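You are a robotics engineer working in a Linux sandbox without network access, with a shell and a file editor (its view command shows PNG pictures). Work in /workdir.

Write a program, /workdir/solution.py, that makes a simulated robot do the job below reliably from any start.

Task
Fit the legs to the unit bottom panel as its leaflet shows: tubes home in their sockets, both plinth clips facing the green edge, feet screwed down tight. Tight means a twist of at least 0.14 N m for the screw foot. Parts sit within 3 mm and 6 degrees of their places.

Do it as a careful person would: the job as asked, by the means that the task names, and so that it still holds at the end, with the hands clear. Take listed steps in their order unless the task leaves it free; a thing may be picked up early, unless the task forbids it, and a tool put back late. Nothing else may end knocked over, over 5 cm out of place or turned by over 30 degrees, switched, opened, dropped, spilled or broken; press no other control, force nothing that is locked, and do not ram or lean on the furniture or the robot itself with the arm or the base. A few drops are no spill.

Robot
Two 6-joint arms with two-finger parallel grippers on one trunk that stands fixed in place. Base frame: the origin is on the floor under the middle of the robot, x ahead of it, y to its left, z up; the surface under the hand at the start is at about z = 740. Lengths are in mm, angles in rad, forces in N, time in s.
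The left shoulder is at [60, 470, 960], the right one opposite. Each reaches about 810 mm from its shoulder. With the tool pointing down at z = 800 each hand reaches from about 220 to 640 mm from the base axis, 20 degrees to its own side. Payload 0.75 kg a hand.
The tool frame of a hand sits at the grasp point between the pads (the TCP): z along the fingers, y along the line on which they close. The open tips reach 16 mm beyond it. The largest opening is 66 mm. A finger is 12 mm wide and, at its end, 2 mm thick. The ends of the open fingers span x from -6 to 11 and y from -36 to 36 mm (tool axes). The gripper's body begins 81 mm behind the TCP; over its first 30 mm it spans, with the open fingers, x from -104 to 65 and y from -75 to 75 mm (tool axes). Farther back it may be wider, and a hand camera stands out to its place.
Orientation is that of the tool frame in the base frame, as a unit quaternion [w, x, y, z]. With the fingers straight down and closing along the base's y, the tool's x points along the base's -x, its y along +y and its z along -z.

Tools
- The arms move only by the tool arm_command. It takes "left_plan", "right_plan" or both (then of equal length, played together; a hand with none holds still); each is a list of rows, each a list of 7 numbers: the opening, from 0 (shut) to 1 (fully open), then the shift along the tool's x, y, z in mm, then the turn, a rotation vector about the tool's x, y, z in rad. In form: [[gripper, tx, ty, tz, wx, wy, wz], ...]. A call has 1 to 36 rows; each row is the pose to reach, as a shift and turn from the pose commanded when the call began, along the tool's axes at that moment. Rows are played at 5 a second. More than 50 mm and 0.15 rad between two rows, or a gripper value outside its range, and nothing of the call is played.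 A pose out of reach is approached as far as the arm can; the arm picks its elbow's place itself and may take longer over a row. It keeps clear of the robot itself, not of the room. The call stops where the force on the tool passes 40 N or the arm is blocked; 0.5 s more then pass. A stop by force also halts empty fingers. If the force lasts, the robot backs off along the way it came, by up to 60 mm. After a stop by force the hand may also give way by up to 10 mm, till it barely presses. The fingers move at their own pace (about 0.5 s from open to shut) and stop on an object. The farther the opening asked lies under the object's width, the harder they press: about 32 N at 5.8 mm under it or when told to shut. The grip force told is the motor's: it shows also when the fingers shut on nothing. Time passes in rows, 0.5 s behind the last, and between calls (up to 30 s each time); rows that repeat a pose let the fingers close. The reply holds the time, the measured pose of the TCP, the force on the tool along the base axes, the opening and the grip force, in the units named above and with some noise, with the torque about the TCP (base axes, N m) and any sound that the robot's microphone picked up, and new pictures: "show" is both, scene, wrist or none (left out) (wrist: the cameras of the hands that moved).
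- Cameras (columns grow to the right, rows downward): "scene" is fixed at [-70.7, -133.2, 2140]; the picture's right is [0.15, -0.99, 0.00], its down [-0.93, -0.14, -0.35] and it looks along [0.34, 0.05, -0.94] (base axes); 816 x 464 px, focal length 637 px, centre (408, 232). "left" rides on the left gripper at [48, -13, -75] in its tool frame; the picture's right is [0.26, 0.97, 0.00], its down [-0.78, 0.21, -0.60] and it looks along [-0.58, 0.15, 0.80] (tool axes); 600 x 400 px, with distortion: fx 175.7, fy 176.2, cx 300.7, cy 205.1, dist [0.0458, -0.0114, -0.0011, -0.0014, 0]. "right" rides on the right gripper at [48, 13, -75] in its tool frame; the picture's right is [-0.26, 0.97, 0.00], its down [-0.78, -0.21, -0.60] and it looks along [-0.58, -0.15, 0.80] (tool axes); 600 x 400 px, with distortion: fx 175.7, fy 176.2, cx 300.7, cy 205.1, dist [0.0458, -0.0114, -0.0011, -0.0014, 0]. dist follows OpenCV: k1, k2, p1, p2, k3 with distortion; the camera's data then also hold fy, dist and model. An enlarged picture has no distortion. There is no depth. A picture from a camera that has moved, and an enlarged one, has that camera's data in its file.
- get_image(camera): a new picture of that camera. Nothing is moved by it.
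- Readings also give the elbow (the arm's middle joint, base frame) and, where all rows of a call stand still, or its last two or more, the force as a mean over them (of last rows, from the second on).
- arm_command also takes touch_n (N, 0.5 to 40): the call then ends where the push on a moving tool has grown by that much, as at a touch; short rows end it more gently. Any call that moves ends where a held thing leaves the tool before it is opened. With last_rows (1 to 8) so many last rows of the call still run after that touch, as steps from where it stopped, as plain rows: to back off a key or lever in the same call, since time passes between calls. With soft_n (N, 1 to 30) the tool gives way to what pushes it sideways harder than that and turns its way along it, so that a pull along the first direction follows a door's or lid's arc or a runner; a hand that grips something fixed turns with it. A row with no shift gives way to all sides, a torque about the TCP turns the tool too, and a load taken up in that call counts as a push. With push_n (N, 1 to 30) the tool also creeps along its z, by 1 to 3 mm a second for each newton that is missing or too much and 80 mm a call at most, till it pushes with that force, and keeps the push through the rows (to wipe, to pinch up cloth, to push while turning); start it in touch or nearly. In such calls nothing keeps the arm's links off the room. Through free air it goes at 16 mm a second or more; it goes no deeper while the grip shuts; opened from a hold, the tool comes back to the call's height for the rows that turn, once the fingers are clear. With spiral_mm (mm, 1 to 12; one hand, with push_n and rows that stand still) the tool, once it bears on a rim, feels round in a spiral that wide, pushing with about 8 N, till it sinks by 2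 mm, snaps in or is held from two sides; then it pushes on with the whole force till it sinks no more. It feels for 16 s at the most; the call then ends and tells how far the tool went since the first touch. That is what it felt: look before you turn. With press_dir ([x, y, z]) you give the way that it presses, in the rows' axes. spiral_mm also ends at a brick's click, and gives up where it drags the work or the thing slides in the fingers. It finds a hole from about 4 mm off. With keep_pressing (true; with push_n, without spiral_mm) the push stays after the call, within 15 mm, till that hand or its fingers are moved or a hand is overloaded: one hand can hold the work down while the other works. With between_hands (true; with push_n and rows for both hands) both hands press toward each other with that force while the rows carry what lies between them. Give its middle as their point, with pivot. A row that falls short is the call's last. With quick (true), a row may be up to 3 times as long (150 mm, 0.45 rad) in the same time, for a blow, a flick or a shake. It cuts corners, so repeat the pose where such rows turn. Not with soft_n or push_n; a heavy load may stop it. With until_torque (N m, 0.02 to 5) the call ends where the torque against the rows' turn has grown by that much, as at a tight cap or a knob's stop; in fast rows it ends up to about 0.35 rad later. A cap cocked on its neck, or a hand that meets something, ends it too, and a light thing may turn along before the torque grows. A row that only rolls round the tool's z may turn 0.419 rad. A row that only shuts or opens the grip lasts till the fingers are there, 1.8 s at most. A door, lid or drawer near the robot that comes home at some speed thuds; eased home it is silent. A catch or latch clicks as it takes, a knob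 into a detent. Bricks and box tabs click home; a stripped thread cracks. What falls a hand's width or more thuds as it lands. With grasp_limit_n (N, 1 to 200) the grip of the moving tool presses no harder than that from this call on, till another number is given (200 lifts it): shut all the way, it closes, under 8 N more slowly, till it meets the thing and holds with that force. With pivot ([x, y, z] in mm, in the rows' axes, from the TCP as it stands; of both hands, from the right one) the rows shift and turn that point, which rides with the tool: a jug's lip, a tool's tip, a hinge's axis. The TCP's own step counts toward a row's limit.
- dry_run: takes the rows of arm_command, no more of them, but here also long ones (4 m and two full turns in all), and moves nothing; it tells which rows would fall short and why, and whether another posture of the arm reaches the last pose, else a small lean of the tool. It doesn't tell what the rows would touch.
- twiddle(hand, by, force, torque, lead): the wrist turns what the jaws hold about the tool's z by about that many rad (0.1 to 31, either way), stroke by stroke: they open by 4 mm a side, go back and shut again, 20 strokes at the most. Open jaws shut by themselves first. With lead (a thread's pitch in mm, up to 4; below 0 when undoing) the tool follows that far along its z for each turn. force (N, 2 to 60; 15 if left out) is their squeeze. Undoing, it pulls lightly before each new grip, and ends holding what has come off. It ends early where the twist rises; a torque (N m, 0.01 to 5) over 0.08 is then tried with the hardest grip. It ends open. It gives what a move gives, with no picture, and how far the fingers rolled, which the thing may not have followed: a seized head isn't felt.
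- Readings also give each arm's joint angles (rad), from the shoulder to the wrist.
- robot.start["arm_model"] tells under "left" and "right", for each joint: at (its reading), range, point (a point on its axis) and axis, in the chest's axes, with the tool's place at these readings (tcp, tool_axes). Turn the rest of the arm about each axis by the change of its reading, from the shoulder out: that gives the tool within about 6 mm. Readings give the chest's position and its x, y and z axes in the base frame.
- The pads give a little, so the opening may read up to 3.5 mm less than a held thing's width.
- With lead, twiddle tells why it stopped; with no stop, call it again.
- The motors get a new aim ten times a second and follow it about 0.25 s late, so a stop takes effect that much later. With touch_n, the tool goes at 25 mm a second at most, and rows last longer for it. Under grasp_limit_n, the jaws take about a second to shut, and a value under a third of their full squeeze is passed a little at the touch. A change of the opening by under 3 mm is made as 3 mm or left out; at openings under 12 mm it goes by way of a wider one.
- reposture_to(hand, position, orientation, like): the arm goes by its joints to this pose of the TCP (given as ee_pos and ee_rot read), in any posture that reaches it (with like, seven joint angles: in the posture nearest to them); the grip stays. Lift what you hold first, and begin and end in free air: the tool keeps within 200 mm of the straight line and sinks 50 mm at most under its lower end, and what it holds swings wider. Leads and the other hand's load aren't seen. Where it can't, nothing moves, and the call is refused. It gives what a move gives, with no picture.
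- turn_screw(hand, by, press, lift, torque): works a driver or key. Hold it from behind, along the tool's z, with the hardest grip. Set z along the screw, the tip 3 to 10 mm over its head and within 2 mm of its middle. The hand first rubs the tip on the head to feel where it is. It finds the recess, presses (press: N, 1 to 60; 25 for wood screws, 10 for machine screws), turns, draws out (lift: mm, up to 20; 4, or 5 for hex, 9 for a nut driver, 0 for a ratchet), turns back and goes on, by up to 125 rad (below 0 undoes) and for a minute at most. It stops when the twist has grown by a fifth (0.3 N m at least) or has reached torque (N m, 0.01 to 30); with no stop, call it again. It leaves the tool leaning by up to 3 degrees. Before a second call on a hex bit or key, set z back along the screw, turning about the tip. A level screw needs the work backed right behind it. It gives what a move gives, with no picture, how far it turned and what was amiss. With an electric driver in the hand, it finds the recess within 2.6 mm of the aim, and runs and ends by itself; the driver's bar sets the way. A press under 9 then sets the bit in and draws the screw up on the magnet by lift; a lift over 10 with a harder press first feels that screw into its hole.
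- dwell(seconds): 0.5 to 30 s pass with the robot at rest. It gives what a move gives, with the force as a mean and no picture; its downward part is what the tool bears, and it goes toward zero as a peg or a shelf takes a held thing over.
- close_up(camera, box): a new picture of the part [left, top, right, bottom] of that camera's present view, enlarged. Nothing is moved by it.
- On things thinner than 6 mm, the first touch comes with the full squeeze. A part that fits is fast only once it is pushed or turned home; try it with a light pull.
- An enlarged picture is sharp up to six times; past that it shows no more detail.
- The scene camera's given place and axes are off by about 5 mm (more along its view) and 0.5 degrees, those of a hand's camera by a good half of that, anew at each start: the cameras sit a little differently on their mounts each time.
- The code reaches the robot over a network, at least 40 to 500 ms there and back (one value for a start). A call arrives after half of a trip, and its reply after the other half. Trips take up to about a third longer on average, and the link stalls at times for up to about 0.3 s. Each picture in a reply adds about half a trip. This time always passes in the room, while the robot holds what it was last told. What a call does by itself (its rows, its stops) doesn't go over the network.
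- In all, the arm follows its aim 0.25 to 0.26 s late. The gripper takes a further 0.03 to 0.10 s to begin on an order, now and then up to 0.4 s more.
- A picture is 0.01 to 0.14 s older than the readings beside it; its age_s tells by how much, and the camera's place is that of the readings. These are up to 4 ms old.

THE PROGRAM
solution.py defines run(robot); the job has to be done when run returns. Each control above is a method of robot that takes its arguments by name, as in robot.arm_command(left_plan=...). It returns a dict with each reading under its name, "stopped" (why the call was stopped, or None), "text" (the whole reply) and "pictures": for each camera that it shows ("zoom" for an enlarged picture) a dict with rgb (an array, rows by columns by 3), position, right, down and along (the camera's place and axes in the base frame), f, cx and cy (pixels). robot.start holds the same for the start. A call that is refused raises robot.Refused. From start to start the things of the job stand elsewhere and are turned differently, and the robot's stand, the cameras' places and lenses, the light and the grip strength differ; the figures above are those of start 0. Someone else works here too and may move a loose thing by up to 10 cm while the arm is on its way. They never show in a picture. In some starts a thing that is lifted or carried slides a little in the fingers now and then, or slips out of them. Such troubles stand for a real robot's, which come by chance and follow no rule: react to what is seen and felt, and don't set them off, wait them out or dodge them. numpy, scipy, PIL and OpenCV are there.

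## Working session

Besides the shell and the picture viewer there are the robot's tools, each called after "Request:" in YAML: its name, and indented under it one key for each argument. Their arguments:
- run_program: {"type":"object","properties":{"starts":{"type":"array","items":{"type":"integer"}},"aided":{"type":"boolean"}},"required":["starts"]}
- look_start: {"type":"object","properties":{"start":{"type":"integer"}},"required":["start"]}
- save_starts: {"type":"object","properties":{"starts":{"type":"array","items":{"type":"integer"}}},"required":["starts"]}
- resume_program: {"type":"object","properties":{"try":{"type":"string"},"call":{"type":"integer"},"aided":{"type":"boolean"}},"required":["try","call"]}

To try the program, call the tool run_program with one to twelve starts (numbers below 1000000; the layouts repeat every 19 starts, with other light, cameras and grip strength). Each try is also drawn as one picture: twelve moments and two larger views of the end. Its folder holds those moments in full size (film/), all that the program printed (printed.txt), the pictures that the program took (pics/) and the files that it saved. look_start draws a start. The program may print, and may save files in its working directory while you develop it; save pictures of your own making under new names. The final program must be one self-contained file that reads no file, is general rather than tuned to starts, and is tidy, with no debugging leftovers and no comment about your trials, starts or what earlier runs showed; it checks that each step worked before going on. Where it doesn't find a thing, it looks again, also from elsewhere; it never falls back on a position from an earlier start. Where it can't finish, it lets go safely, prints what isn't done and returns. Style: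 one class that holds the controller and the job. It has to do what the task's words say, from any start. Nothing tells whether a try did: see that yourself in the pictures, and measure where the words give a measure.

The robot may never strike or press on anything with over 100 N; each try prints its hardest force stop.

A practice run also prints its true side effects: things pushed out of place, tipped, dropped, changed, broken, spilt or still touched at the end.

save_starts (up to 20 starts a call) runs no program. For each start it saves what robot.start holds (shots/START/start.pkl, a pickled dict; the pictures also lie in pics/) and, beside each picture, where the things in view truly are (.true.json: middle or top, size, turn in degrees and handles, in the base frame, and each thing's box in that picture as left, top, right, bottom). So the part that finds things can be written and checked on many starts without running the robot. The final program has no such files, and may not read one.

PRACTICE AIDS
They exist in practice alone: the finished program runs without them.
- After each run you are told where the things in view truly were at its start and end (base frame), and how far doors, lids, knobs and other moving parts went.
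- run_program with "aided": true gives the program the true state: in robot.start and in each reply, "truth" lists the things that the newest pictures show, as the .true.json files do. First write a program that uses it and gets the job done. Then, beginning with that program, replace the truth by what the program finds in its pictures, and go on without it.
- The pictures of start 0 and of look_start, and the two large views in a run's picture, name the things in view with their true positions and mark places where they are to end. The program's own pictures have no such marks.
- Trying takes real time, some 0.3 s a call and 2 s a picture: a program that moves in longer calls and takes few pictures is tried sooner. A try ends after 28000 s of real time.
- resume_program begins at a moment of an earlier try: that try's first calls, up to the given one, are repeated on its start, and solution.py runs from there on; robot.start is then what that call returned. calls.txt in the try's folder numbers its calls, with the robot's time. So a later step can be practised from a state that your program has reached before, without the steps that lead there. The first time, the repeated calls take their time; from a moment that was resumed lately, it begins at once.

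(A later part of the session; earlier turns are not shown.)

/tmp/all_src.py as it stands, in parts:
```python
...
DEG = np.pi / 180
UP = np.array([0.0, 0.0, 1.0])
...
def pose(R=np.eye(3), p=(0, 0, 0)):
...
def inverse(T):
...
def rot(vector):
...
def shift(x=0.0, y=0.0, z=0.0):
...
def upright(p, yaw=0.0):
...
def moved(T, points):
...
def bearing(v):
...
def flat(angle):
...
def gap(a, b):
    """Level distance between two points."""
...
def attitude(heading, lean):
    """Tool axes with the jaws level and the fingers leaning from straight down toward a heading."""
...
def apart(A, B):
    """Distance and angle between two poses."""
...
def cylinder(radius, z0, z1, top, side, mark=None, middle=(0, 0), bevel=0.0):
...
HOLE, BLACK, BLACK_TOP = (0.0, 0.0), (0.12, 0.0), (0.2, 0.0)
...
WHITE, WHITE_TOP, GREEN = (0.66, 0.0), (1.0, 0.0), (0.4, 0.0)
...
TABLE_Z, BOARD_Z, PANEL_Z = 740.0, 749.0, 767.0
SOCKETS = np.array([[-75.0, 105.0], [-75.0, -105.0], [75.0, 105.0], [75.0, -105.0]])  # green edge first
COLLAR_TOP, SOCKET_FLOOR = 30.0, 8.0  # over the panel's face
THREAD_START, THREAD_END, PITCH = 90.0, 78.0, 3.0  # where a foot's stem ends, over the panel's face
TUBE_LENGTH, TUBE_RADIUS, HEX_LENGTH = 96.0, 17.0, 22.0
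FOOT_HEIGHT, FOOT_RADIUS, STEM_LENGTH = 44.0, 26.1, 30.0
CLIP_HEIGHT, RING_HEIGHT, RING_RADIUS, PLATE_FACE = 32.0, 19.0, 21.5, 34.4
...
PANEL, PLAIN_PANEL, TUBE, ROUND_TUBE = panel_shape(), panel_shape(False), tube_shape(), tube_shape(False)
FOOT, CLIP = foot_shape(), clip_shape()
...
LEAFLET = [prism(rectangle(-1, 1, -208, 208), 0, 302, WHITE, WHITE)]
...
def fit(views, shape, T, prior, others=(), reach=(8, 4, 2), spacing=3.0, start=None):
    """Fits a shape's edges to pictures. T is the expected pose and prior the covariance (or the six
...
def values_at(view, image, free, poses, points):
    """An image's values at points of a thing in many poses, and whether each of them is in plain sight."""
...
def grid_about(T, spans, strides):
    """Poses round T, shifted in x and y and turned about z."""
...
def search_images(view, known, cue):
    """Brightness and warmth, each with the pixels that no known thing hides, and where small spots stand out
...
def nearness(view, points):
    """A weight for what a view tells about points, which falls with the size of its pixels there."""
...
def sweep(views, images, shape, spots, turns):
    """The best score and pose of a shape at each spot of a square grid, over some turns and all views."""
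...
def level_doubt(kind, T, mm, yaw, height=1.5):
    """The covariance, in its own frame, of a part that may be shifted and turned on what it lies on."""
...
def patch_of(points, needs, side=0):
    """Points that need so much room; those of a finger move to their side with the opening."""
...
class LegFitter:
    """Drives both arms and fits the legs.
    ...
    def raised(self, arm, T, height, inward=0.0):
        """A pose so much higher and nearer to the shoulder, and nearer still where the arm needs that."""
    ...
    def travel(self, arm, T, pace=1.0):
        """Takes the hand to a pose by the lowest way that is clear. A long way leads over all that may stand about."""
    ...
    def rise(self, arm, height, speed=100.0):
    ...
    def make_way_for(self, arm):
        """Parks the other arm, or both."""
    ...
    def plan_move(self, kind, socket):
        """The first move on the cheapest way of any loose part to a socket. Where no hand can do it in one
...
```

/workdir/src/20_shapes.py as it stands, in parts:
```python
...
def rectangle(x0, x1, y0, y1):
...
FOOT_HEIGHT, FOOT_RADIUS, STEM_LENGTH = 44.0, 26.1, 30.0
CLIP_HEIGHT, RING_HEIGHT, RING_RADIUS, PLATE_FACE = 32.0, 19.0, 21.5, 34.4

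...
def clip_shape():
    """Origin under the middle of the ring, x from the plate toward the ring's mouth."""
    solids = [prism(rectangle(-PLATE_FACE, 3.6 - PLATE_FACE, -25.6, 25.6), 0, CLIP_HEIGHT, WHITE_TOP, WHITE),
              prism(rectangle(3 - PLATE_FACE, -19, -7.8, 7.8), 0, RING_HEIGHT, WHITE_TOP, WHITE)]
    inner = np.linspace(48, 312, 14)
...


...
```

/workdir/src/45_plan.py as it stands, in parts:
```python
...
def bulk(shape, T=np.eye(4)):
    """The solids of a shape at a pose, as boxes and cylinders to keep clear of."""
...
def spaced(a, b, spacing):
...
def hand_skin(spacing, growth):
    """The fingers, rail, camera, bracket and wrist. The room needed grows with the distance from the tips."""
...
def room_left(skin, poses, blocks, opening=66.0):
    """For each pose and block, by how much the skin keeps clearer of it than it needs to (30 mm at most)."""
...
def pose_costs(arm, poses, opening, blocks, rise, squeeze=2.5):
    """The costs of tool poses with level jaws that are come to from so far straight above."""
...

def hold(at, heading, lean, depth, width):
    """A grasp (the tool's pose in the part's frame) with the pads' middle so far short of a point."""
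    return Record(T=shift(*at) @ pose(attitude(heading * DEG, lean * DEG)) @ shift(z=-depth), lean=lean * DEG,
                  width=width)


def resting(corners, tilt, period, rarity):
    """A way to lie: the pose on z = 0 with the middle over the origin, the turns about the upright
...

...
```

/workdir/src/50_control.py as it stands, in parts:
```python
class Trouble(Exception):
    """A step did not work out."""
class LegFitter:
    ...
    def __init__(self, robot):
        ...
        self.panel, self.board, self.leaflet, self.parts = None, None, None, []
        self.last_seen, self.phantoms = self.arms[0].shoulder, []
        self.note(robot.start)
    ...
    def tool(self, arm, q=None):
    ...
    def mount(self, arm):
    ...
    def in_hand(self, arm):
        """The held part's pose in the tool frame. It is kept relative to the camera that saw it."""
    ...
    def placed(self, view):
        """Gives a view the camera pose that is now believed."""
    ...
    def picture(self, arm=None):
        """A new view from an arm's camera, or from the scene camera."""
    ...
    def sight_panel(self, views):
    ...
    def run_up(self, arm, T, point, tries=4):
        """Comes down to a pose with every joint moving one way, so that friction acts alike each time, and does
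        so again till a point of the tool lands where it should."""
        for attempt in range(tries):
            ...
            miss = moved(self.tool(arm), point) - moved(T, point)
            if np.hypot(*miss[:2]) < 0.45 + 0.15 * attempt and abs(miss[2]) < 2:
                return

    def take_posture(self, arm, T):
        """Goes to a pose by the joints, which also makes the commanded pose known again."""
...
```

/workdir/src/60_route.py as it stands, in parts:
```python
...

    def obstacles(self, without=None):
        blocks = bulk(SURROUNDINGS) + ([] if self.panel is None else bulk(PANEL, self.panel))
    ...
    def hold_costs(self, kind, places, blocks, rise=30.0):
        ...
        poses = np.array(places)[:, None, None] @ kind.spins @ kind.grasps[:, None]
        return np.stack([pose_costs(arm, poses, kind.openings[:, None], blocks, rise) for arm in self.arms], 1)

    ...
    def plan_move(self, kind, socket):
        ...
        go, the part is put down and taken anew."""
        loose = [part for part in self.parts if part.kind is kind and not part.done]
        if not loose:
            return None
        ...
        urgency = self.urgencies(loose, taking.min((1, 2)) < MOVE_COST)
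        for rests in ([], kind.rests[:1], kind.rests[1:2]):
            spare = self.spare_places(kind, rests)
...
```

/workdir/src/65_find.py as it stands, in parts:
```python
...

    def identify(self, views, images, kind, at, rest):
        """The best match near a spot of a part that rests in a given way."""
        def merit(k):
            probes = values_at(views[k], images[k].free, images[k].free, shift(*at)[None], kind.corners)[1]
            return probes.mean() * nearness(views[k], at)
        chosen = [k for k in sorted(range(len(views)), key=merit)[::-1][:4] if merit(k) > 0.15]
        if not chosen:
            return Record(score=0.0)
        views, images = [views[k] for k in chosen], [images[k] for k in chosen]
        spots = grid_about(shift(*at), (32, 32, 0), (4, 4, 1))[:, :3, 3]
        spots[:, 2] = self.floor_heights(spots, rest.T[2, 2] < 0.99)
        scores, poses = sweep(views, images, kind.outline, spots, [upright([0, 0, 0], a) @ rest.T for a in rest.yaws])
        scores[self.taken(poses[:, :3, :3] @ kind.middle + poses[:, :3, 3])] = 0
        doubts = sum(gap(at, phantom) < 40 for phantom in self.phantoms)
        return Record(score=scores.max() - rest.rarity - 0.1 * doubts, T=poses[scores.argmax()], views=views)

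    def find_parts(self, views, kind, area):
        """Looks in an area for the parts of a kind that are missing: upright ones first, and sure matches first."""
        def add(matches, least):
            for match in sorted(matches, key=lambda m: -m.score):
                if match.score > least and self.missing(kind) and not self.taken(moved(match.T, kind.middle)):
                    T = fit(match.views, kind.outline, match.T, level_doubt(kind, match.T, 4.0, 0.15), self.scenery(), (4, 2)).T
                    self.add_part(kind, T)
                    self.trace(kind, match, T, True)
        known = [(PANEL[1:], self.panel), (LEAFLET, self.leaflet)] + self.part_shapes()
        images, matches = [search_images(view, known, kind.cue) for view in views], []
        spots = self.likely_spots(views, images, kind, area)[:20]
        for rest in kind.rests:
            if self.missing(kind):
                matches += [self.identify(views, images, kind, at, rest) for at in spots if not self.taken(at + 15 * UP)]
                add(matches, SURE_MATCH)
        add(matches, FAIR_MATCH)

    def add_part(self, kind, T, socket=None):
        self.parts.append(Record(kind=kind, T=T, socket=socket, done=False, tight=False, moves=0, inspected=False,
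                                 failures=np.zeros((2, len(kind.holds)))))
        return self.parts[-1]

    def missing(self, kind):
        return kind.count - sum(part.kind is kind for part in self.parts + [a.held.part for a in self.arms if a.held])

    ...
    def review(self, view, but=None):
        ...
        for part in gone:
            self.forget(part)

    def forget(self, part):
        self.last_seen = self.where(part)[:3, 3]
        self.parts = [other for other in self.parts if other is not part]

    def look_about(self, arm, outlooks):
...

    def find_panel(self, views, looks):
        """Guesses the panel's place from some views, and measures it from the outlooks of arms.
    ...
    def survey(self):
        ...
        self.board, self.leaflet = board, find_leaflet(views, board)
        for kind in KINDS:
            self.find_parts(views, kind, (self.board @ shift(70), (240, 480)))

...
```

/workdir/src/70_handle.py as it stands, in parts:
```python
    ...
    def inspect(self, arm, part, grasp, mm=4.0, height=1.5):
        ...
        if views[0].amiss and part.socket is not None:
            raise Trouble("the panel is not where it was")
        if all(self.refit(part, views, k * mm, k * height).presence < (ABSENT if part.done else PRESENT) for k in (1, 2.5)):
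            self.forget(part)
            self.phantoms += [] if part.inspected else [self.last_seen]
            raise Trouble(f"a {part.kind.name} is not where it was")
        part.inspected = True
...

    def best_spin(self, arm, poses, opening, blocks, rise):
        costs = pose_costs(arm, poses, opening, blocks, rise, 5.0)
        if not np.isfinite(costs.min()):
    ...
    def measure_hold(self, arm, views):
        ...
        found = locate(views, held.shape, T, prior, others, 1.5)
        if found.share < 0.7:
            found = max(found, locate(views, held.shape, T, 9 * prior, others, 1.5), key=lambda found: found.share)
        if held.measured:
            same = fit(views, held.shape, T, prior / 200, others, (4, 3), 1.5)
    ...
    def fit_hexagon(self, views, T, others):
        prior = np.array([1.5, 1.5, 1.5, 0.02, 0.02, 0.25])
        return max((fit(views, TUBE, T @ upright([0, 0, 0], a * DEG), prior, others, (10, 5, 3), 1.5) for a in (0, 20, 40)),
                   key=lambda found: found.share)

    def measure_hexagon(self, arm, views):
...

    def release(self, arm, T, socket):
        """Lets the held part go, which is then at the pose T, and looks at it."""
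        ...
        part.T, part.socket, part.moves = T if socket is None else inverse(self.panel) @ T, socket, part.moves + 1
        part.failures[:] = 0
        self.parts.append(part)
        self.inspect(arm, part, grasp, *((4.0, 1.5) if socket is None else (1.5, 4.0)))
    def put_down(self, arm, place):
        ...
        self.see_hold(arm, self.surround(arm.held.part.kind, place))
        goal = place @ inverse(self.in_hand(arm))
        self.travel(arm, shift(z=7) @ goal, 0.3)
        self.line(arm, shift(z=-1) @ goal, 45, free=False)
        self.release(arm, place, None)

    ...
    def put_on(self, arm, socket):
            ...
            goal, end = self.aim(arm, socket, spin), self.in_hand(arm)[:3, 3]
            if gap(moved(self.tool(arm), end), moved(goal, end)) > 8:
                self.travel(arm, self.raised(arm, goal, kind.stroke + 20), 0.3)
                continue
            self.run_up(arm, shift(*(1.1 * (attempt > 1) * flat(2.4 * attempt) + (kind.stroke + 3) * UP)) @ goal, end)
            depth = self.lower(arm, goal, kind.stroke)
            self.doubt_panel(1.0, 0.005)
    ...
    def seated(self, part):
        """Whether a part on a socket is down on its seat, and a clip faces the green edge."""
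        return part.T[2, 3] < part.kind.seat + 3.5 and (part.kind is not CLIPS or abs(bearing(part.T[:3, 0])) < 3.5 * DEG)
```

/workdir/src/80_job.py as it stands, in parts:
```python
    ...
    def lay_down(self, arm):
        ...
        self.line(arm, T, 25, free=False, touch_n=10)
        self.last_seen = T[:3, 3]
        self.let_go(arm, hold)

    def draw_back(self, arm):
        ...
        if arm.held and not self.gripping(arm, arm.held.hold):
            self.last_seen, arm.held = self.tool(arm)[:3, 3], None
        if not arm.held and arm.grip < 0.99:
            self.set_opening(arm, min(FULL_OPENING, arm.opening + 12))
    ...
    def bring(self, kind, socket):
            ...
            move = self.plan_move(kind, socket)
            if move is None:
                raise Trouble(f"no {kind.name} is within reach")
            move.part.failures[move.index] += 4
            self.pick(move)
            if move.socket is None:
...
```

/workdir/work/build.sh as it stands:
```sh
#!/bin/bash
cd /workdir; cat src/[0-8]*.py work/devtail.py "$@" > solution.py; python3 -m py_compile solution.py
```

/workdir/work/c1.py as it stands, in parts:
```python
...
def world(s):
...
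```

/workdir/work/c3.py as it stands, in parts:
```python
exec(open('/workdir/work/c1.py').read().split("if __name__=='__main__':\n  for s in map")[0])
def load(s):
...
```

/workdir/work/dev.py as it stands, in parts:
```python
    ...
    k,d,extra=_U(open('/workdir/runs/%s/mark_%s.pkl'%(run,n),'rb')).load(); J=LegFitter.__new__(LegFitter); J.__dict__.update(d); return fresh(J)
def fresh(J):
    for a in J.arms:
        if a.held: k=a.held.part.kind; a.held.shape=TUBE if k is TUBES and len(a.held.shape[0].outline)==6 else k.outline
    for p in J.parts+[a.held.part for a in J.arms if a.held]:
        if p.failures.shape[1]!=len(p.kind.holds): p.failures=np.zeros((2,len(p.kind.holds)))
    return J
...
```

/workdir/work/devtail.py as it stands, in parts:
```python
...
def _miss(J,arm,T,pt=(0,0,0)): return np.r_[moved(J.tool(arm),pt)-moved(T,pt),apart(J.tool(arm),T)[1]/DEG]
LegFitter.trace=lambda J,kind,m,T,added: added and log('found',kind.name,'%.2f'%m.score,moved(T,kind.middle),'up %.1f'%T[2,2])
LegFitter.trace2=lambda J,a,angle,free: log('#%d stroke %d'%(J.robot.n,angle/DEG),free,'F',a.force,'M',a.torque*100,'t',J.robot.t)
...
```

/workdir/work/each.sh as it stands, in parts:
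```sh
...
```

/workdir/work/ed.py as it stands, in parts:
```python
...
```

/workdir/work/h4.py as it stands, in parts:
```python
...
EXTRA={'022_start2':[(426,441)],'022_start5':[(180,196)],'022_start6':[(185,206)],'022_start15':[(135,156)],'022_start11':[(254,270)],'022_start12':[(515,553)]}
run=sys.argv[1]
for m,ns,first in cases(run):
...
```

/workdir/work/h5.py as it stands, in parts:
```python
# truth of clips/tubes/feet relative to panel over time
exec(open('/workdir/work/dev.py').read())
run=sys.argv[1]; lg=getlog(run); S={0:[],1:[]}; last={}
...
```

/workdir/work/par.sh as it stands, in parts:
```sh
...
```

```bash
cd /workdir && python3 - <<'E'
exec(open('work/ed.py').read())
swap('src/45_plan.py','def resting(',None,'''def resting(corners, tilt, azimuth, period, rarity):
    """A way to lie, tipped toward an azimuth: the pose on z = 0 with the middle over the origin, the turns about
    the upright that look different, and how much better than usual such a match has to be."""
    R = rot([0, tilt * DEG, 0]) @ rot(-UP * azimuth * DEG)
    middle = R @ (corners.min(0) + corners.max(0)) / 2
    return Record(T=pose(R, [-middle[0], -middle[1], -(corners @ R[2]).min()]), rarity=rarity,
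                  yaws=np.arange(0, period, 15) * DEG)


def make_kind(hull, spins, rests, holds, **facts):
    """A kind of part. It looks alike at so many spins about its axis and may lie in the given rests, of which
    the first two also serve for putting it down. Holds that would touch it elsewhere are left out."""
    grasps, skin = np.array([h.T for h in holds]), hand_skin(6.0, 0.0)
    room = [room_left(skin, grasps, bulk(hull), [h.width + play for h in holds]).min(1) for play in (5, LEAST_PLAY)]
    holds = [h for h, free in zip(holds, np.min(room, 0) > 0) if free]
    corners = np.array([[*xy, z] for s in hull for xy in s.outline[::len(s.outline) // 8 or 1]
                        for z in spaced(s.z0, s.z1, 30)])
    return Record(hull=hull, corners=corners, middle=(corners.min(0) + corners.max(0)) / 2, holds=holds,
                  grasps=np.array([h.T for h in holds]), openings=np.array([h.width + LEAST_PLAY for h in holds]),
                  spins=np.array([upright([0, 0, 0], k * 2 * np.pi / spins) for k in range(spins)]),
                  rests=[resting(corners, *rest) for rest in rests], **facts)


FULL_OPENING = 66.0
LEAST_PLAY = 10.0  # by how much the jaws open wider than a part, in tight places
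LEANS = [0, *(k * a for a in (10, 20, 30, 40, 50, 60, 75, 90, 105, 120, 130, 140) for k in (1, -1))]

# A part is fitted by a stroke down to a seat over the panel's face. It is searched for by a cue (see
# search_images) at the heights of its probes.
TUBES = make_kind(
    name="tube", count=4, outline=ROUND_TUBE, hull=[cylinder(TUBE_RADIUS, 0, TUBE_LENGTH, BLACK, BLACK)], spins=24,
    seat=SOCKET_FLOOR, stroke=22.0, cue=(-1.0, 0.0, 45), probes=(20, 60),
    rests=[(0, 0, 1, 0.0), (90, 0, 180, 0.06)],
    holds=[hold((0, 0, z), 0, lean, 6, 34.0) for lean in LEANS for z in ((74, 48) if abs(lean) < 70 else (48, 28, 12))])
CLIPS = make_kind(
    name="clip", count=2, outline=CLIP, hull=CLIP[:2] + [cylinder(RING_RADIUS, 0, RING_HEIGHT, WHITE, WHITE)], spins=1,
    seat=COLLAR_TOP, stroke=74.0, cue=(1.0, 1.5, 11), probes=(16, 36),
    rests=[(0, 0, 360, 0.0), (90, 180, 360, 0.03), (166, 0, 360, 0.05), (90, 83, 360, 0.05), (90, -83, 360, 0.05),
           (90, 0, 360, 0.07)],
    holds=[hold((0, 0, 13), side + heading, lean, 8, 43.0) for side in (0, 180) for heading in (0, -12, 12, -24, 24)
           for lean in LEANS]
    + [hold((1.8 - PLATE_FACE, 0, 28), heading, lean, 10, 3.6) for heading in (90, -90) for lean in LEANS[:7]]
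    + [hold((1.8 - PLATE_FACE, -20 * np.sign(heading * lean), 25), heading, lean, 10, 3.6) for heading in (90, -90)
       for lean in LEANS[7:13]])
FEET = make_kind(
    name="foot", count=4, outline=FOOT, hull=[cylinder(10, 0, STEM_LENGTH, BLACK, BLACK), FOOT[1]], spins=24,
    seat=THREAD_START, stroke=14.0, cue=(0.0, 4.0, 55), probes=(20, 42),
    rests=[(0, 0, 1, 0.0), (84, 0, 360, 0.07), (180, 0, 1, 0.05), (61, 0, 360, 0.05)],
    holds=[hold((0, 0, z), 0, lean, 8, 52.0) for lean in LEANS for z in ((39, 42) if abs(lean) < 70 else (37,))]
    + [hold((0, 0, 11), 0, k * lean, 6, 20.0) for lean in (120, 127, 134, 141, 150) for k in (1, -1)])
KINDS = (TUBES, FEET, CLIPS)

# Places of a hand for looking about: x, y (toward its own side) and z from the panel's middle, heading and lean.
OUTLOOKS = [(-70, 230, 200, 0, 0), (70, 300, 220, 0, 5), (0, 300, 240, -90, 0), (20, 100, 185, -45, 15)]
MORE_OUTLOOKS = [(-110, 60, 220, -90, 0), (-90, 400, 240, 0, 0), (60, 440, 240, -90, 0), (110, 170, 200, -20, 15)]
LOOK_DISTANCE = 85.0  # behind a grasp
SAFE_HEIGHT = 865.0  # over any loose part
CERTAIN_MATCH, SURE_MATCH, FAIR_MATCH = 0.68, 0.54, 0.42  # scores of a search
PRESENT, ABSENT = 0.54, 0.38  # shares of a part's edges that a picture bears out
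SLIDE = np.array([2.5, 2.0, 2.5, 0.025, 0.07, 0.03])  # how a part may have moved in the fingers, in the tool frame
MOVE_COST = 14.0  # of putting a part down and taking it anew
TURNING_GRIP, SLOW_TURN = 47.0, 70 * DEG
RISING_TWIST, TIGHT_TWIST = 0.25, 0.4  # N m
ATTEMPTS = 10  # at each step


''')
swap('src/65_find.py','    def identify(','    def missing(','''    def identify(self, views, images, kind, at, rest):
        """The best match near a spot of a part that rests in a given way."""
        def merit(k):
            probes = values_at(views[k], images[k].free, images[k].free, shift(*at)[None], kind.corners)[1]
            return probes.mean() * nearness(views[k], at)
        chosen = [k for k in sorted(range(len(views)), key=merit)[::-1][:4] if merit(k) > 0.15]
        if not chosen:
            return Record(score=0.0)
        views, images = [views[k] for k in chosen], [images[k] for k in chosen]
        spots = grid_about(shift(*at), (32, 32, 0), (4, 4, 1))[:, :3, 3]
        spots[:, 2] = self.floor_heights(spots, rest.T[2, 2] < 0.99)
        scores, poses = sweep(views, images, kind.outline, spots, [upright([0, 0, 0], a) @ rest.T for a in rest.yaws])
        scores[self.taken(poses[:, :3, :3] @ kind.middle + poses[:, :3, 3])] = 0
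        T = poses[scores.argmax()]
        found = fit(views, kind.outline, T, level_doubt(kind, T, 4.0, 0.15), self.scenery(), (4, 2))
        refuted = sum(gap(T[:3, 3], P[:3, 3]) < 30 and abs(T[2, 2] - P[2, 2]) < 0.2 for P in self.phantoms)
        return Record(score=(scores.max() + found.share) / 2 - rest.rarity - 0.1 * refuted, kind=kind, T=found.T)

    def accept(self, matches, least):
        """Takes the best matches for the parts that are missing. Gives the fair ones that are left."""
        def wanted(match):
            return self.missing(match.kind) and not self.taken(moved(match.T, match.kind.middle))
        matches = sorted((match for match in matches if match.score > FAIR_MATCH), key=lambda match: -match.score)
        for match in matches:
            if match.score > least and wanted(match):
                self.add_part(match.kind, match.T)
                self.trace(match)
        return list(filter(wanted, matches))

    def find_parts(self, views, area):
        """Finds missing parts in an area, upright ones first. Gives the matches that are left in doubt."""
        doubtful = []
        for kind in filter(self.missing, KINDS):
            known = [(PANEL[1:], self.panel), (LEAFLET, self.leaflet)] + self.part_shapes()
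            images, matches = [search_images(self.placed(view), known, kind.cue) for view in views], []
            spots = self.likely_spots(views, images, kind, area)[:8 + 3 * self.missing(kind)]
            for rest in kind.rests:
                if self.missing(kind):
                    matches += [self.identify(views, images, kind, at, rest) for at in spots if not self.taken(at + 15 * UP)]
                    matches = self.accept(matches, CERTAIN_MATCH)
            doubtful += self.accept(matches, SURE_MATCH)
        return self.accept(doubtful, SURE_MATCH)

    def add_part(self, kind, T, socket=None):
        self.parts.append(Record(kind=kind, T=T, socket=socket, done=False, tight=False, inspected=False,
                                 moves=0, grasps=0, fittings=0, failures=np.zeros((2, len(kind.holds)))))
        return self.parts[-1]

''')
swap('src/65_find.py','    def forget(','    def find_panel(','''    def forget(self, part, refuted=False):
        """Gives a part up for lost. Where it was refuted, the same match counts for less from then on."""
        self.lost.append(moved(self.where(part), part.kind.middle))
        self.phantoms += [self.where(part)] * refuted
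        self.parts = [other for other in self.parts if other is not part]

    def look(self, arm, poses):
        """Views from some tool poses, or from as near to them as the arm reaches."""
        self.make_way_for(arm)
        views = []
        for T in poses:
            self.travel(arm, self.raised(arm, T, 0))
            views.append(self.picture(arm))
            self.sight_panel(views[-1:])
        return views

    def look_about(self, arm, outlooks):
        return self.look(arm, [pose(attitude(arm.side * heading * DEG, lean * DEG), self.panel[:3, 3] + [x, arm.side * y, z])
                               for x, y, z, heading, lean in outlooks])

    def look_at(self, spot):
        """Views of a spot from two sides, as far as a hand gets there."""
        poses = np.array([hold((*spot[:2], PANEL_Z), heading, lean, 170, 0).T @ shift(-25)
                          for heading in range(0, 360, 30) for lean in (0, 25, 45)])
        costs = np.array([pose_costs(arm, poses, FULL_OPENING, self.obstacles(), 0, 0) for arm in self.arms])
        if not np.isfinite(costs.min()):
            return []
        k, first = np.unravel_index(costs.argmin(), costs.shape)
        eyes = (poses @ self.arms[k].mount)[:, :3, 3]
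        second = (costs[k] - np.linalg.norm(eyes - eyes[first], axis=1).clip(0, 130) / 20).argmin()
        return self.look(self.arms[k], poses[[first, second]])

''')
swap('src/65_find.py','        for kind in KINDS:\n            self.find_parts(views, kind, (self.board',None,'''        self.lost = [match.T[:3, 3] for match in self.find_parts(views, (self.board @ shift(70), (240, 480)))[:2]]

    def search(self):
        """Looks for the missing parts: where they were lost, then all about. A doubtful match gets a closer look."""
        spots, self.lost = self.lost[::-1], []
        arms = sorted(self.arms, key=lambda arm: gap(arm.shoulder, spots[0]) if spots else 0)
        rounds = [(arm, outlooks) for outlooks in (OUTLOOKS, MORE_OUTLOOKS) for arm in arms]
        views, looked, doubtful = [], [], []
        while any(self.missing(kind) for kind in KINDS):
            spot = next((at for at in spots + self.lost + [match.T[:3, 3] for match in doubtful]
                         if all(gap(at, other) > 50 for other in looked)), None)
            if spot is not None and len(looked) < 7 - len(rounds):
                looked.append(spot)
                new = self.look_at(spot)
            elif rounds:
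                new = self.look_about(*rounds.pop(0))
            else:
                self.accept(doubtful, FAIR_MATCH)
                break
            for view in new:
                self.review(view)
            views += new
            if new:
                doubtful = self.find_parts(views, (shift(470), (290, 620)))
        self.lost = []
''')
edit('src/50_control.py',[("self.last_seen, self.phantoms = self.arms[0].shoulder, []","self.lost, self.phantoms = [], []"),
('''        so again till a point of the tool lands where it should."""''','''        so again till a point of the tool lands where it should. Tells whether it came near enough."""'''),
('''abs(miss[2]) < 2:
                return
''','''abs(miss[2]) < 2:
                break
        return np.hypot(*miss[:2]) < 2.5
''')])
edit('src/70_handle.py',[
('''            self.forget(part)
            self.phantoms += [] if part.inspected else [self.last_seen]
''','''            self.forget(part, not part.inspected)
'''),
('''        self.forget(part)
        arm.held = Record''','''        self.parts = [other for other in self.parts if other is not part]
        arm.held = Record'''),
('''        if found.share < 0.7:
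            found = max(found, locate(views, held.shape, T, 9 * prior, others, 1.5), key=lambda found: found.share)
''','''        pads = views[0].T @ inverse(self.mount(arm)) @ shift(z=8)
        for pivot in (0, 25, -25, 50, -50, 75, -75):
            if found.share < (0.6 if pivot else 0.7):
                guess = pads @ pose(rot([0, pivot * DEG, 0])) @ inverse(pads) @ T
                other = locate(views, held.shape, guess, 9 * prior, others, 1.5)
                found = other if other.share > found.share + (0.12 if pivot else 0) else found
'''),
('''        return max((fit(views, TUBE, T @ upright([0, 0, 0], a * DEG), prior, others, (10, 5, 3), 1.5) for a in (0, 20, 40)),
                   key=lambda found: found.share)
''','''        best = max((fit(views, TUBE, T @ upright([0, 0, 0], a * DEG), prior, others, (10, 5, 3), 1.5) for a in (0, 20, -20)),
                   key=lambda found: found.share)
        return fit(views, TUBE, T, prior, others, (5, 3), 1.5, best.T)
'''),
('''    def release(self, arm, T, socket):''','''    def pose_to_put(self, arm, place):
        """The tool's pose with the held part at a place, if the hand can get there as the part is now held."""
        goal = place @ inverse(self.in_hand(arm))
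        self.best_spin(arm, goal[None], arm.held.hold.width + LEAST_PLAY, self.obstacles(), 10, 8.0)
        return goal

    def release(self, arm, T, socket):'''),
('''    def best_spin(self, arm, poses, opening, blocks, rise):
        costs = pose_costs(arm, poses, opening, blocks, rise, 5.0)''','''    def best_spin(self, arm, poses, opening, blocks, rise, squeeze=5.0):
        costs = pose_costs(arm, poses, opening, blocks, rise, squeeze)'''),
('''        part.failures[:] = 0
''','''        part.grasps, part.fittings, part.failures[:] = 0, part.fittings + (socket is not None), 0
'''),
('''        goal = place @ inverse(self.in_hand(arm))
        self.travel(arm, shift(z=7) @ goal, 0.3)
        self.line(arm, shift(z=-1) @ goal, 45, free=False)
''','''        goal = self.pose_to_put(arm, place)
        self.travel(arm, shift(z=7) @ goal, 0.3)
        self.line(arm, shift(z=-1) @ goal, 45, free=False)
        if apart(self.tool(arm), goal)[0] > 12:
            raise Trouble("the hand did not get down to the place")
'''),
('''            raise Trouble("the panel is not where it was")
        return self.seat_of(kind, socket) @ spin @ inverse(self.in_hand(arm))
''','''            raise Trouble("the panel is not where it was")
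        if kind is TUBES:
            self.measure_hexagon(arm, views)
        return self.pose_to_put(arm, self.seat_of(kind, socket) @ spin)
'''),
('''            if gap(moved(self.tool(arm), end), moved(goal, end)) > 8:
                self.travel(arm, self.raised(arm, goal, kind.stroke + 20), 0.3)
                continue
            self.run_up(arm, shift(*(1.1 * (attempt > 1) * flat(2.4 * attempt) + (kind.stroke + 3) * UP)) @ goal, end)
''','''            off = moved(self.tool(arm), end) - moved(goal, end)
            if np.hypot(*off[:2]) > 8 or off[2] < kind.stroke + 3 or apart(self.tool(arm), goal)[1] > 0.14:
                self.travel(arm, self.raised(arm, goal, kind.stroke + 20), 0.3)
                continue
            aside = 1.1 * (attempt > 1) * flat(2.4 * attempt)
            if not self.run_up(arm, shift(*(aside + (kind.stroke + 3) * UP)) @ goal, end):
                self.rise(arm, 15, 60)
                continue
'''),
('''        """Whether a part on a socket is down on its seat, and a clip faces the green edge."""
        return part.T[2, 3] < part.kind.seat + 3.5 and (part.kind is not CLIPS or abs(bearing(part.T[:3, 0])) < 3.5 * DEG)
''','''        """Whether a part on a socket is down on its seat, and a clip faces the green edge. A foot need only
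        be in its tube."""
        facing = part.kind is not CLIPS or abs(bearing(part.T[:3, 0])) < (2.5 if part.fittings < 2 else 4.0) * DEG
        return facing and part.T[2, 3] < part.kind.seat + (9.0 if part.kind is FEET else 3.5)
''')])
edit('src/80_job.py',[("        self.last_seen = T[:3, 3]\n","        self.lost.append(T[:3, 3])\n"),
("            self.last_seen, arm.held = self.tool(arm)[:3, 3], None\n","            self.lost.append(self.tool(arm)[:3, 3])\n            arm.held = None\n"),
('''            if move is None:
                raise Trouble(f"no {kind.name} is within reach")
            move.part.failures[move.index] += 4
''','''            if move is None or move.part.grasps > 2:
                for part in [move.part] if move else self.loose(kind):
                    self.forget(part, True)
                raise Trouble(f"no {kind.name} can be taken")
            move.part.grasps += 1
            move.part.failures[move.index] += 4
''')])
edit('src/60_route.py',[("        loose = [part for part in self.parts if part.kind is kind and not part.done]\n","        loose = self.loose(kind)\n"),
('''    def obstacles(self''','''    def loose(self, kind):
        return [part for part in self.parts if part.kind is kind and not part.done]

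    def obstacles(self''')])
edit('work/devtail.py',[("LegFitter.trace=lambda J,kind,m,T,added: added and log('found',kind.name,'%.2f'%m.score,moved(T,kind.middle),'up %.1f'%T[2,2])","LegFitter.trace=lambda J,m: log('found',m.kind.name,'%.2f'%m.score,moved(m.T,m.kind.middle),'up %.1f'%m.T[2,2],_truth(J,m.kind,m.T))\n_wrap('look_at',lambda J,s:log('look_at #%d'%J.robot.n,s))")])
edit('work/dev.py',[("        if p.failures.shape","        for k in ('grasps','fittings'): vars(p).setdefault(k,0)\n        if p.failures.shape"),("def fresh(J):\n","def fresh(J):\n    if 'lost' not in vars(J): J.lost=[]; J.phantoms=[]\n")])
E
grep -n "last_seen\|\.shape" src/*.py | grep -v "np\.\|held.shape"; cat work/c1.py; python3 - <<'E'
exec(open('/workdir/work/dev.py').read())
for k in KINDS: print(k.name,len(k.holds),[(round(h.lean/DEG),h.width) for h in k.holds if h.width<30])
E
```

```text
src/45_plan.py:90:    return cost.reshape(poses.shape[:-2])
exec(open('/workdir/work/b1.py').read().split("if __name__")[0])
def world(s):
    st=pickle.load(open(f'/workdir/shots/{s}/start.pkl','rb'))
    J=LegFitter(Record(start=st)); th=pickle.load(open('/workdir/work/truths.pkl','rb'))[s]
    J.panel=true_panel(th); J.parts=[]
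    for t in th:
        c=np.array(t['centre']); y=(t.get('yaw',0)+90)*DEG
        if 'board' in t['name']: J.board=upright([*c[:2],BOARD_Z],y)
        if 'leaflet' in t['name']: J.leaflet=upright([*c[:2],TABLE_Z],y)@shift(-96.5)@pose(rot([0,28.7*DEG,0]))
        if t['name']=='leg tube':
            T=upright(c-[0,0,48],y) if t['tilt']<45 else upright([*c[:2],740])@TUBES.rests[1].T
            J.parts.append(Record(kind=TUBES,T=T,socket=None,done=False,moves=0,failures=0))
        if t['name']=='plinth clip':
            T=upright(c-[0,0,16],y)@shift(8) if t['tilt']<45 else upright([*c[:2],740],4*DEG)@CLIPS.rests[1].T
            J.parts.append(Record(kind=CLIPS,T=T,socket=None,done=False,moves=0,failures=0))
        if t['name']=='screw foot': J.parts.append(Record(kind=FEET,T=upright(c-[0,0,22]),socket=None,done=False,moves=0,failures=0))
    if J.leaflet is None: J.leaflet=J.board@shift(190,0,-9)@pose(rot([0,28.7*DEG,0]))
    return J
if __name__=='__main__':
  for s in map(int,sys.argv[1:]):
    J=world(s); out=[]; t0=time.time()
    for kind,socks,a in ((TUBES,range(4),0),(CLIPS,range(2),0),(FEET,range(4),1)):
        for k in sorted(socks,key=lambda k:-gap(moved(J.panel,[*SOCKETS[k],0]),J.arms[a].shoulder)):
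            txt=kind.name[0]+str(k)+':'
            for n in range(6):
                m=J.plan_move(kind,k)
                if m is None: txt+='FAIL'; break
                l=m.hold.lean/DEG
                txt+='%s%d'%(m.arm.name[0].upper(),round(l))+('p' if m.hold.width<5 else '')+('[%d]'%m.cost if n==0 else '')
                m.part.moves+=1; m.part.socket=m.socket; m.part.T=m.T if m.socket is None else shift(*SOCKETS[m.socket],kind.seat)
                if m.socket==k:
                    m.part.done=True
                    if kind is FEET: m.part.T=shift(z=-12)@m.part.T
                    break
                txt+='>n%d>'%m.socket if m.socket is not None else '>(%d,%d%s)>'%(*moved(inverse(J.panel),moved(m.T,kind.middle))[:2].round(),'' if m.T[2,2]>.9 else ' ly')
            out.append(txt)
    print(s,'%.0fs'%(time.time()-t0),' '.join(out),flush=True)
tube 62 []
foot 48 [(120, 20.0), (-120, 20.0), (127, 20.0), (-127, 20.0), (134, 20.0), (-134, 20.0), (141, 20.0), (-141, 20.0), (150, 20.0), (-150, 20.0)]
clip 162 [(0, 3.6), (10, 3.6), (-10, 3.6), (0, 3.6), (10, 3.6), (-10, 3.6), (40, 3.6), (-40, 3.6), (50, 3.6), (-50, 3.6), (60, 3.6), (-60, 3.6), (40, 3.6), (-40, 3.6), (50, 3.6), (-50, 3.6), (60, 3.6), (-60, 3.6)]
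```

```bash
cd /workdir && python3 - <<'E'
exec(open('work/ed.py').read())
edit('src/80_job.py',[("self.forget(part, True)","self.forget(part, move is not None)")])
E
cat > work/c9.py <<'E'
# random fallen parts: can they be planned to a socket?
exec(open('/workdir/work/c1.py').read().split("\nif __name__")[0])
def scenario(seed):
    rng=np.random.default_rng(seed); J=world(int(rng.integers(19))); kind=(TUBES,CLIPS,FEET,FEET)[seed%4]
    ps=J.parts; J.parts=[]
    for p in ps: J.add_part(p.kind,p.T)
    steps=J.steps_left(); mine=[i for i,s in enumerate(steps) if s[0] is kind]; at=int(rng.choice(mine))
    for kd,k in steps[:at]:
        p=J.loose(kd)[0]; p.socket=k; p.done=p.tight=True; p.T=shift(*SOCKETS[k],kd.seat-12*(kd is FEET))
    p=J.loose(kind)[0]; J.parts=[o for o in J.parts if o is not p]; socket=steps[at][1]
    r=int(rng.integers(kind is not FEET,len(kind.rests))); r=3 if kind is FEET and r==1 else r
    for _ in range(999):
        c=p.T[:3,3]+(moved(J.panel,[*SOCKETS[socket],0])-p.T[:3,3])*rng.choice([0,0,rng.random(),1])+np.r_[rng.normal(0,45,2),0]
        z=J.floor_heights(c[None],True)[0]; T=upright([*c[:2],z],rng.random()*6.28)@kind.rests[r].T; W=moved(T,kind.corners)
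        hi=[b for b in J.obstacles() if b.T[2,3]+b.half[2]>z+3]
        if room_left([patch_of(kind.corners,0.0)],T[None],hi).min()>0 and (J.floor_heights(W,True)==z).all(): break
    q=J.add_part(kind,T)
    return J,q,socket,r
def solve(J,q,socket):
    kind=q.kind; txt=''
    for o in J.loose(kind):
        if o is not q: o.failures[:]=np.inf
    for n in range(6):
        m=J.plan_move(kind,socket)
        if m is None: return 'FAIL '+txt
        txt+='%s%d/%d'%(m.arm.name[0].upper(),round(m.hold.lean/DEG),m.hold.width)+('[%d]'%m.cost if n==0 else '')
        if m.socket is not None: return 'ok '+txt
        q.moves+=1; q.T=m.T; txt+='>(%.1f)>'%m.T[2,2]
        if kind is FEET and abs(m.T[2,2])<.2:
            c=moved(m.T,kind.middle); q.T=upright([*c[:2],J.floor_heights(c[None],True)[0]],bearing(m.T[:3,2]))@kind.rests[3].T
    return 'LOOP '+txt
if __name__=='__main__':
  for seed in map(int,sys.argv[1:]):
    J,q,socket,r=scenario(seed); t0=time.time(); c=moved(q.T,q.kind.middle); z=J.floor_heights(c[None],True)[0]
    print(q.kind.name,'rest',r,solve(J,q,socket),'seed',seed,c[:2].round(),z,'%.0fs'%(time.time()-t0),flush=True)
E
time work/par.sh work/c9.py $(seq 0 159) > /tmp/c9.txt; awk '{k=$1" "$3; n[k]++; if($4!="ok")f[k]++} END{for(k in n)print k,f[k]+0"/"n[k]}' /tmp/c9.txt | sort; grep -v " ok " /tmp/c9.txt | sort | head -60; grep "foot rest 2 ok" /tmp/c9.txt | head -5
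```

```text
clip 1 0/8
clip 2 6/7
clip 3 0/2
clip 4 6/13
clip 5 10/10
foot 0 1/18
foot 2 1/29
foot 3 3/33
tube 1 0/40
clip rest 2 FAIL  seed 109 [564. 229.] 769.0 3s
clip rest 2 FAIL  seed 117 [395. 433.] 769.0 4s
clip rest 2 FAIL  seed 121 [324. 302.] 769.0 5s
clip rest 2 FAIL  seed 137 [250. 321.] 740.0 2s
clip rest 2 FAIL  seed 33 [498.  -8.] 767.0 2s
clip rest 2 FAIL  seed 89 [355. 376.] 749.0 3s
clip rest 4 FAIL  seed 101 [353. 135.] 767.0 6s
clip rest 4 FAIL  seed 113 [231. 363.] 749.0 4s
clip rest 4 FAIL  seed 141 [358. 230.] 749.0 2s
clip rest 4 FAIL  seed 153 [391. 358.] 769.0 4s
clip rest 4 FAIL  seed 45 [484. 141.] 767.0 3s
clip rest 4 FAIL  seed 69 [467. 540.] 749.0 5s
clip rest 5 FAIL  seed 105 [446. 426.] 749.0 6s
clip rest 5 FAIL  seed 13 [341. 284.] 749.0 2s
clip rest 5 FAIL  seed 149 [322. -22.] 767.0 5s
clip rest 5 FAIL  seed 157 [ 435. -154.] 767.0 4s
clip rest 5 FAIL  seed 25 [274. 434.] 740.0 2s
clip rest 5 FAIL  seed 41 [352. -10.] 767.0 5s
clip rest 5 FAIL  seed 49 [460. -79.] 767.0 3s
clip rest 5 FAIL  seed 57 [492. 525.] 749.0 4s
clip rest 5 FAIL  seed 85 [417.  30.] 767.0 4s
clip rest 5 FAIL  seed 9 [426.  87.] 767.0 5s
foot rest 0 FAIL  seed 126 [534. 190.] 740.0 6s
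foot rest 2 FAIL  seed 154 [374.  -5.] 767.0 5s
foot rest 3 FAIL  seed 106 [ 732. -336.] 740.0 4s
foot rest 3 FAIL  seed 151 [376. 196.] 767.0 5s
foot rest 3 FAIL  seed 63 [513. -42.] 767.0 5s
foot rest 2 ok R134/20[42]>(0.1)>R40/52 seed 6 [ 547. -316.] 749.0 5s
foot rest 2 ok R-120/20[36]>(0.1)>R40/52 seed 7 [ 471. -259.] 777.0 4s
foot rest 2 ok R134/20[33]>(0.1)>R30/52 seed 14 [ 325. -353.] 740.0 5s
foot rest 2 ok R120/20[37]>(0.1)>R40/52 seed 15 [ 519. -189.] 777.0 4s
foot rest 2 ok R134/20[32]>(0.1)>R40/52 seed 22 [ 342. -376.] 740.0 6s
real	2m37.058s
user	4m56.356s
sys	0m8.942s
```

```bash
cd /workdir && python3 - <<'E'
exec(open('work/ed.py').read())
swap('src/45_plan.py','    holds=[hold((0, 0, 13), side + heading','FEET = make_kind','''    holds=[hold((0, 0, 13), side + heading, lean, 8, 43.0) for side in (0, 180) for heading in (0, -12, 12, -24, 24)
           for lean in LEANS[:13]]
    + [hold((0, 0, 7), side, lean, 8, 43.0) for side in (0, 180) for lean in LEANS[13:] + [165, -165]]
    + [hold((PLATE_MIDDLE, 0, 16), side * 180, (1 - 2 * side) * lean, 8, 51.2) for side in (0, 1) for lean in (45, 90, 135)]
    + [hold((PLATE_MIDDLE, -20 * side * np.clip(1.5 * np.sin(lean * DEG), -1, 1),
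             16 + 12 * np.clip(1.5 * np.cos(lean * DEG), -1, 1)), side * 90, lean, 10, 3.6)
       for side in (1, -1) for lean in LEANS])
''')
edit('src/20_shapes.py',[("CLIP_HEIGHT, RING_HEIGHT, RING_RADIUS, PLATE_FACE = 32.0, 19.0, 21.5, 34.4","CLIP_HEIGHT, RING_HEIGHT, RING_RADIUS, PLATE_MIDDLE = 32.0, 19.0, 21.5, -32.6"),
("rectangle(-PLATE_FACE, 3.6 - PLATE_FACE,","rectangle(PLATE_MIDDLE - 1.8, PLATE_MIDDLE + 1.8,"),("rectangle(3 - PLATE_FACE, -19","rectangle(PLATE_MIDDLE + 1.2, -19")])
edit('src/60_route.py',[("kind.rests[:1], kind.rests[1:2]):","kind.rests[:1], kind.rests[1:2], kind.rests[2:]):")])
edit('src/45_plan.py',[("of which\n    the first two also serve for putting it down. Holds","of which\n    the first ones are preferred for putting it down. Holds")])
E
python3 - <<'E'
exec(open('/workdir/work/dev.py').read())
k=CLIPS; print(k.name,len(k.holds),[(round(h.lean/DEG),h.width) for h in k.holds if h.width!=43 or abs(h.lean)>1.1])
E
time work/par.sh work/c9.py $(seq 1 4 240) 126 154 151 63 > /tmp/c9.txt; awk '{k=$1" "$3; n[k]++; if($4!="ok")f[k]++} END{for(k in n)print k,f[k]+0"/"n[k]}' /tmp/c9.txt | sort; grep -v " ok " /tmp/c9.txt | sort | head -60; grep "rest [245] ok" /tmp/c9.txt | sort | awk 'NR%3==0'
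```

```text
clip 158 [(-75, 43.0), (-90, 43.0), (-105, 43.0), (-120, 43.0), (-130, 43.0), (140, 43.0), (-140, 43.0), (165, 43.0), (-165, 43.0), (75, 43.0), (90, 43.0), (105, 43.0), (120, 43.0), (130, 43.0), (140, 43.0), (-140, 43.0), (165, 43.0), (-165, 43.0), (45, 51.2), (90, 51.2), (135, 51.2), (-45, 51.2), (-90, 51.2), (-135, 51.2), (0, 3.6), (10, 3.6), (-10, 3.6), (20, 3.6), (-20, 3.6), (30, 3.6), (-30, 3.6), (40, 3.6), (-40, 3.6), (50, 3.6), (-50, 3.6), (60, 3.6), (-60, 3.6), (75, 3.6), (-75, 3.6), (90, 3.6), (-90, 3.6), (105, 3.6), (-105, 3.6), (120, 3.6), (-120, 3.6), (130, 3.6), (-130, 3.6), (140, 3.6), (-140, 3.6), (0, 3.6), (10, 3.6), (-10, 3.6), (20, 3.6), (-20, 3.6), (30, 3.6), (-30, 3.6), (40, 3.6), (-40, 3.6), (50, 3.6), (-50, 3.6), (60, 3.6), (-60, 3.6), (75, 3.6), (-75, 3.6), (90, 3.6), (-90, 3.6), (105, 3.6), (-105, 3.6), (120, 3.6), (-120, 3.6), (130, 3.6), (-130, 3.6), (140, 3.6), (-140, 3.6)]
clip 1 0/10
clip 2 0/10
clip 3 0/7
clip 4 0/16
clip 5 2/17
foot 0 1/1
foot 2 0/1
foot 3 2/2
clip rest 5 FAIL  seed 149 [322. -22.] 767.0 5s
clip rest 5 FAIL  seed 157 [ 435. -154.] 767.0 4s
foot rest 0 FAIL  seed 126 [534. 190.] 740.0 9s
foot rest 3 FAIL  seed 151 [376. 196.] 767.0 8s
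foot rest 3 FAIL  seed 63 [513. -42.] 767.0 7s
clip rest 2 ok L-140/3[32]>(0.0)>L50/3 seed 109 [564. 229.] 769.0 4s
clip rest 2 ok L135/51[30]>(0.0)>L45/51 seed 137 [250. 321.] 740.0 4s
clip rest 2 ok L140/43[32]>(0.0)>L45/51 seed 229 [543. 342.] 749.0 3s
clip rest 4 ok L-50/3[13] seed 37 [314. 235.] 749.0 0s
clip rest 4 ok L-90/3[25]>(0.0)>L-50/3 seed 141 [358. 230.] 749.0 3s
clip rest 4 ok L50/3[10] seed 53 [345. 329.] 769.0 0s
clip rest 4 ok L50/3[13] seed 161 [555. 376.] 769.0 0s
clip rest 4 ok L50/3[9] seed 93 [366. 418.] 749.0 0s
clip rest 5 ok L-135/51[33]>(0.0)>R-45/51 seed 217 [233. 486.] 749.0 6s
clip rest 5 ok L-90/51[25]>(0.0)>L45/51 seed 181 [284. 478.] 749.0 5s
clip rest 5 ok L45/51[34]>(1.0)>R-45/51 seed 25 [274. 434.] 740.0 2s
clip rest 5 ok L45/51[9] seed 193 [464. 327.] 749.0 0s
clip rest 5 ok R-45/51[39]>(1.0)>L0/43 seed 9 [426.  87.] 767.0 3s
foot rest 2 ok L-150/20[56]>(-1.0)>L127/20>(0.1)>R30/52 seed 154 [374.  -5.] 767.0 13s
real	2m6.925s
user	3m28.619s
sys	0m8.421s
```

```bash
cd /workdir && python3 - <<'E'
exec(open('work/ed.py').read())
edit('src/45_plan.py',[('''def hold(at, heading, lean, depth, width):
    """A grasp (the tool's pose in the part's frame) with the pads' middle so far short of a point."""
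    return Record(T=shift(*at) @ pose(attitude(heading * DEG, lean * DEG)) @ shift(z=-depth), lean=lean * DEG,
                  width=width)''','''def hold(at, heading, lean, depth, width, risk=0.0):
    """A grasp (the tool's pose in the part's frame) with the pads' middle so far short of a point."""
    return Record(T=shift(*at) @ pose(attitude(heading * DEG, lean * DEG)) @ shift(z=-depth), lean=lean * DEG,
                  width=width, risk=risk)'''),("lean, 8, 51.2) for side in (0, 1) for lean in (45, 90, 135)]","lean, 8, 51.2, 3.0) for side in (0, 1)\n       for lean in (45, 90, 135)]"),("side * 90, lean, 10, 3.6)","side * 90, lean, 10, 3.6, 1.0)")])
edit('src/60_route.py',[("        return np.stack([pose_costs(arm, poses, kind.openings[:, None], blocks, rise) for arm in self.arms], 1)","        costs = np.stack([pose_costs(arm, poses, kind.openings[:, None], blocks, rise) for arm in self.arms], 1)\n        return costs + [[h.risk] for h in kind.holds]")])
E
time work/par.sh work/c1.py $(seq 0 18) | sed 's/t[0-9]:[^ ]* //g; s/ f[0-9]:[^ >]*\b\]//g'
```

```text
0 2s c1:L40p[11] c0:L-40p[11]
1 5s ly)>L50 c1:L0[7] c0:L0[9]>(-90,-35)>L0
2 2s c1:L0[7] c0:L-40p[10]>(-90,-35)>L0
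3 1s c1:L40p[11] c0:L0[7]
4 3s c0:L50p[17] c1:L0[9]
5 4s ly)>R60 c1:L10[11] c0:L0[11]
6 2s c1:L40p[11] c0:L0[6]>(-90,-35)>L20
7 4s ly)>R40 ly)>R50 c1:L40p[11] c0:L0[7]>(-90,-35)>L20
8 3s ly)>R40 c1:L40p[12] c0:L0[7]
9 3s ly)>R50>(0,-35)>R30 c1:L40p[11] c0:L0[7]>(-90,-35)>L20
10 3s c1:L10p[29]>(-90,0)>R0 c0:L0[9]
11 2s c1:L40p[12] c0:L0[8]
12 4s ly)>R60 c1:L40p[11] c0:L0[9]
13 6s c1:L90[50]>(90,370 ly)>L-30>(-45,0)>L0 c0:L0[10]
14 2s c1:L40p[14] c0:L0[9]
15 2s c1:L-20[10] c0:L0[7]>(-90,-35)>L10
16 1s c1:L40p[11] c0:L0[6]
17 3s c1:L-45[17] c0:L0[7]>(-90,-35)>L20
18 2s c1:L40p[12] c0:L0[11]
real	0m30.003s
user	0m52.449s
sys	0m1.809s
```

```bash
cd /workdir && cat > work/h6.py <<'E'
# survey benchmark with find_parts
exec(open('/workdir/work/h4.py').read().split("run=sys.argv")[0])
run=sys.argv[1]
for m,ns,first in cases(run):
    if first:
        J=getmark(run,m); J.parts=[]; views=[]
        for n in ns:
            K,arm,v=replay(run,n); v[0].arm=J.arms[arm.name=='right']; views.append(J.placed(v[0]))
    else:
        J=replay(run,ns[-1])[0]; views=[]
        for n in ns:
            K,arm,v=replay(run,n); K.sight_panel(v); v[0].arm=J.arms[arm.name=='right']; views.append(v[0])
    J.phantoms=[]; lg=getlog(run); truth=[t for n in ns for t in lg[n][2].get('truth') or []]
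    D=J.panel[:3,3]-true_panel(truth[::-1])[:3,3]; out=[]
    def tr(J,mt,tag=''):
        c=moved(mt.T,mt.kind.middle)-D; t=min([t for t in truth if t['name']==NAMES[mt.kind.name]],key=lambda t:gap(t['centre'],c))
        ok=gap(t['centre'],c)<9 and abs(np.arccos(np.clip(mt.T[2,2],-1,1))/DEG-t['tilt'])<20
        out.append(tag+mt.kind.name[0]+'%d'%(mt.score*100)+('' if ok else '!(%d,%d,%.1f)'%(*c[:2],mt.T[2,2])))
    LegFitter.trace=tr; t0=time.process_time()
    for mt in J.find_parts(views,(J.board@shift(70),(240,480)) if first else (shift(470),(290,620)))[:3]: tr(J,mt,'?')
    print(run[4:],m,'%ds'%(time.process_time()-t0),[J.missing(k) for k in KINDS],*out,flush=True)
E
time work/each.sh work/h6.py 022; cat /tmp/e.txt | cut -c1-150
```

```text
start10 20 49s [0, 0, 0] t84 t84 t77 t76 f64 f59 f57 f55 c74 c64
start11 20 21s [0, 0, 0] t87 t82 t79 t71 f76 f67 f64 f59 c77 c72
start11 270 30s [0, 0, 1] ?c51
start12 20 22s [0, 0, 0] t85 t83 t70 t66 f75 f74 f69 f55 c76 c70
start12 553 11s [0, 1, 0]
start15 20 21s [0, 0, 0] t85 t84 t81 t79 f75 f70 f64 f60 c74 c73
start15 156 4s [0, 0, 0] c82
start16 20 19s [0, 0, 0] t81 t81 t80 t78 f69 f65 f63 f59 c79 c74
start2 20 19s [0, 0, 0] t85 t82 t79 t79 f74 f66 f56 f54 c72 c70
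start2 441 8s [0, 0, 0] f67
start3 20 21s [0, 0, 0] t84 t84 t78 t76 f72 f63 f61 f55 c73 c72
start4 20 41s [0, 0, 0] t83 t78 t77 t74 f73 f73 f70 f63 c76 c63
start5 20 25s [0, 0, 0] t80 t76 t71 t64 f66 f65 f60 f57 c78 c68
start5 196 4s [0, 0, 0] f73
start6 20 20s [0, 0, 0] t85 t81 t79 t75 f70 f62 f58 f58 c80 c77
start6 206 0s [0, 0, 0]
start8 20 24s [0, 0, 0] t84 t84 t80 t73 f67 f66 f64 f62 c76 c74
start9 20 52s [0, 0, 0] t80 t77 t70 t67 f72 f67 f64 f61 c68 c65
real	3m51.208s
user	6m49.654s
sys	0m3.063s
```

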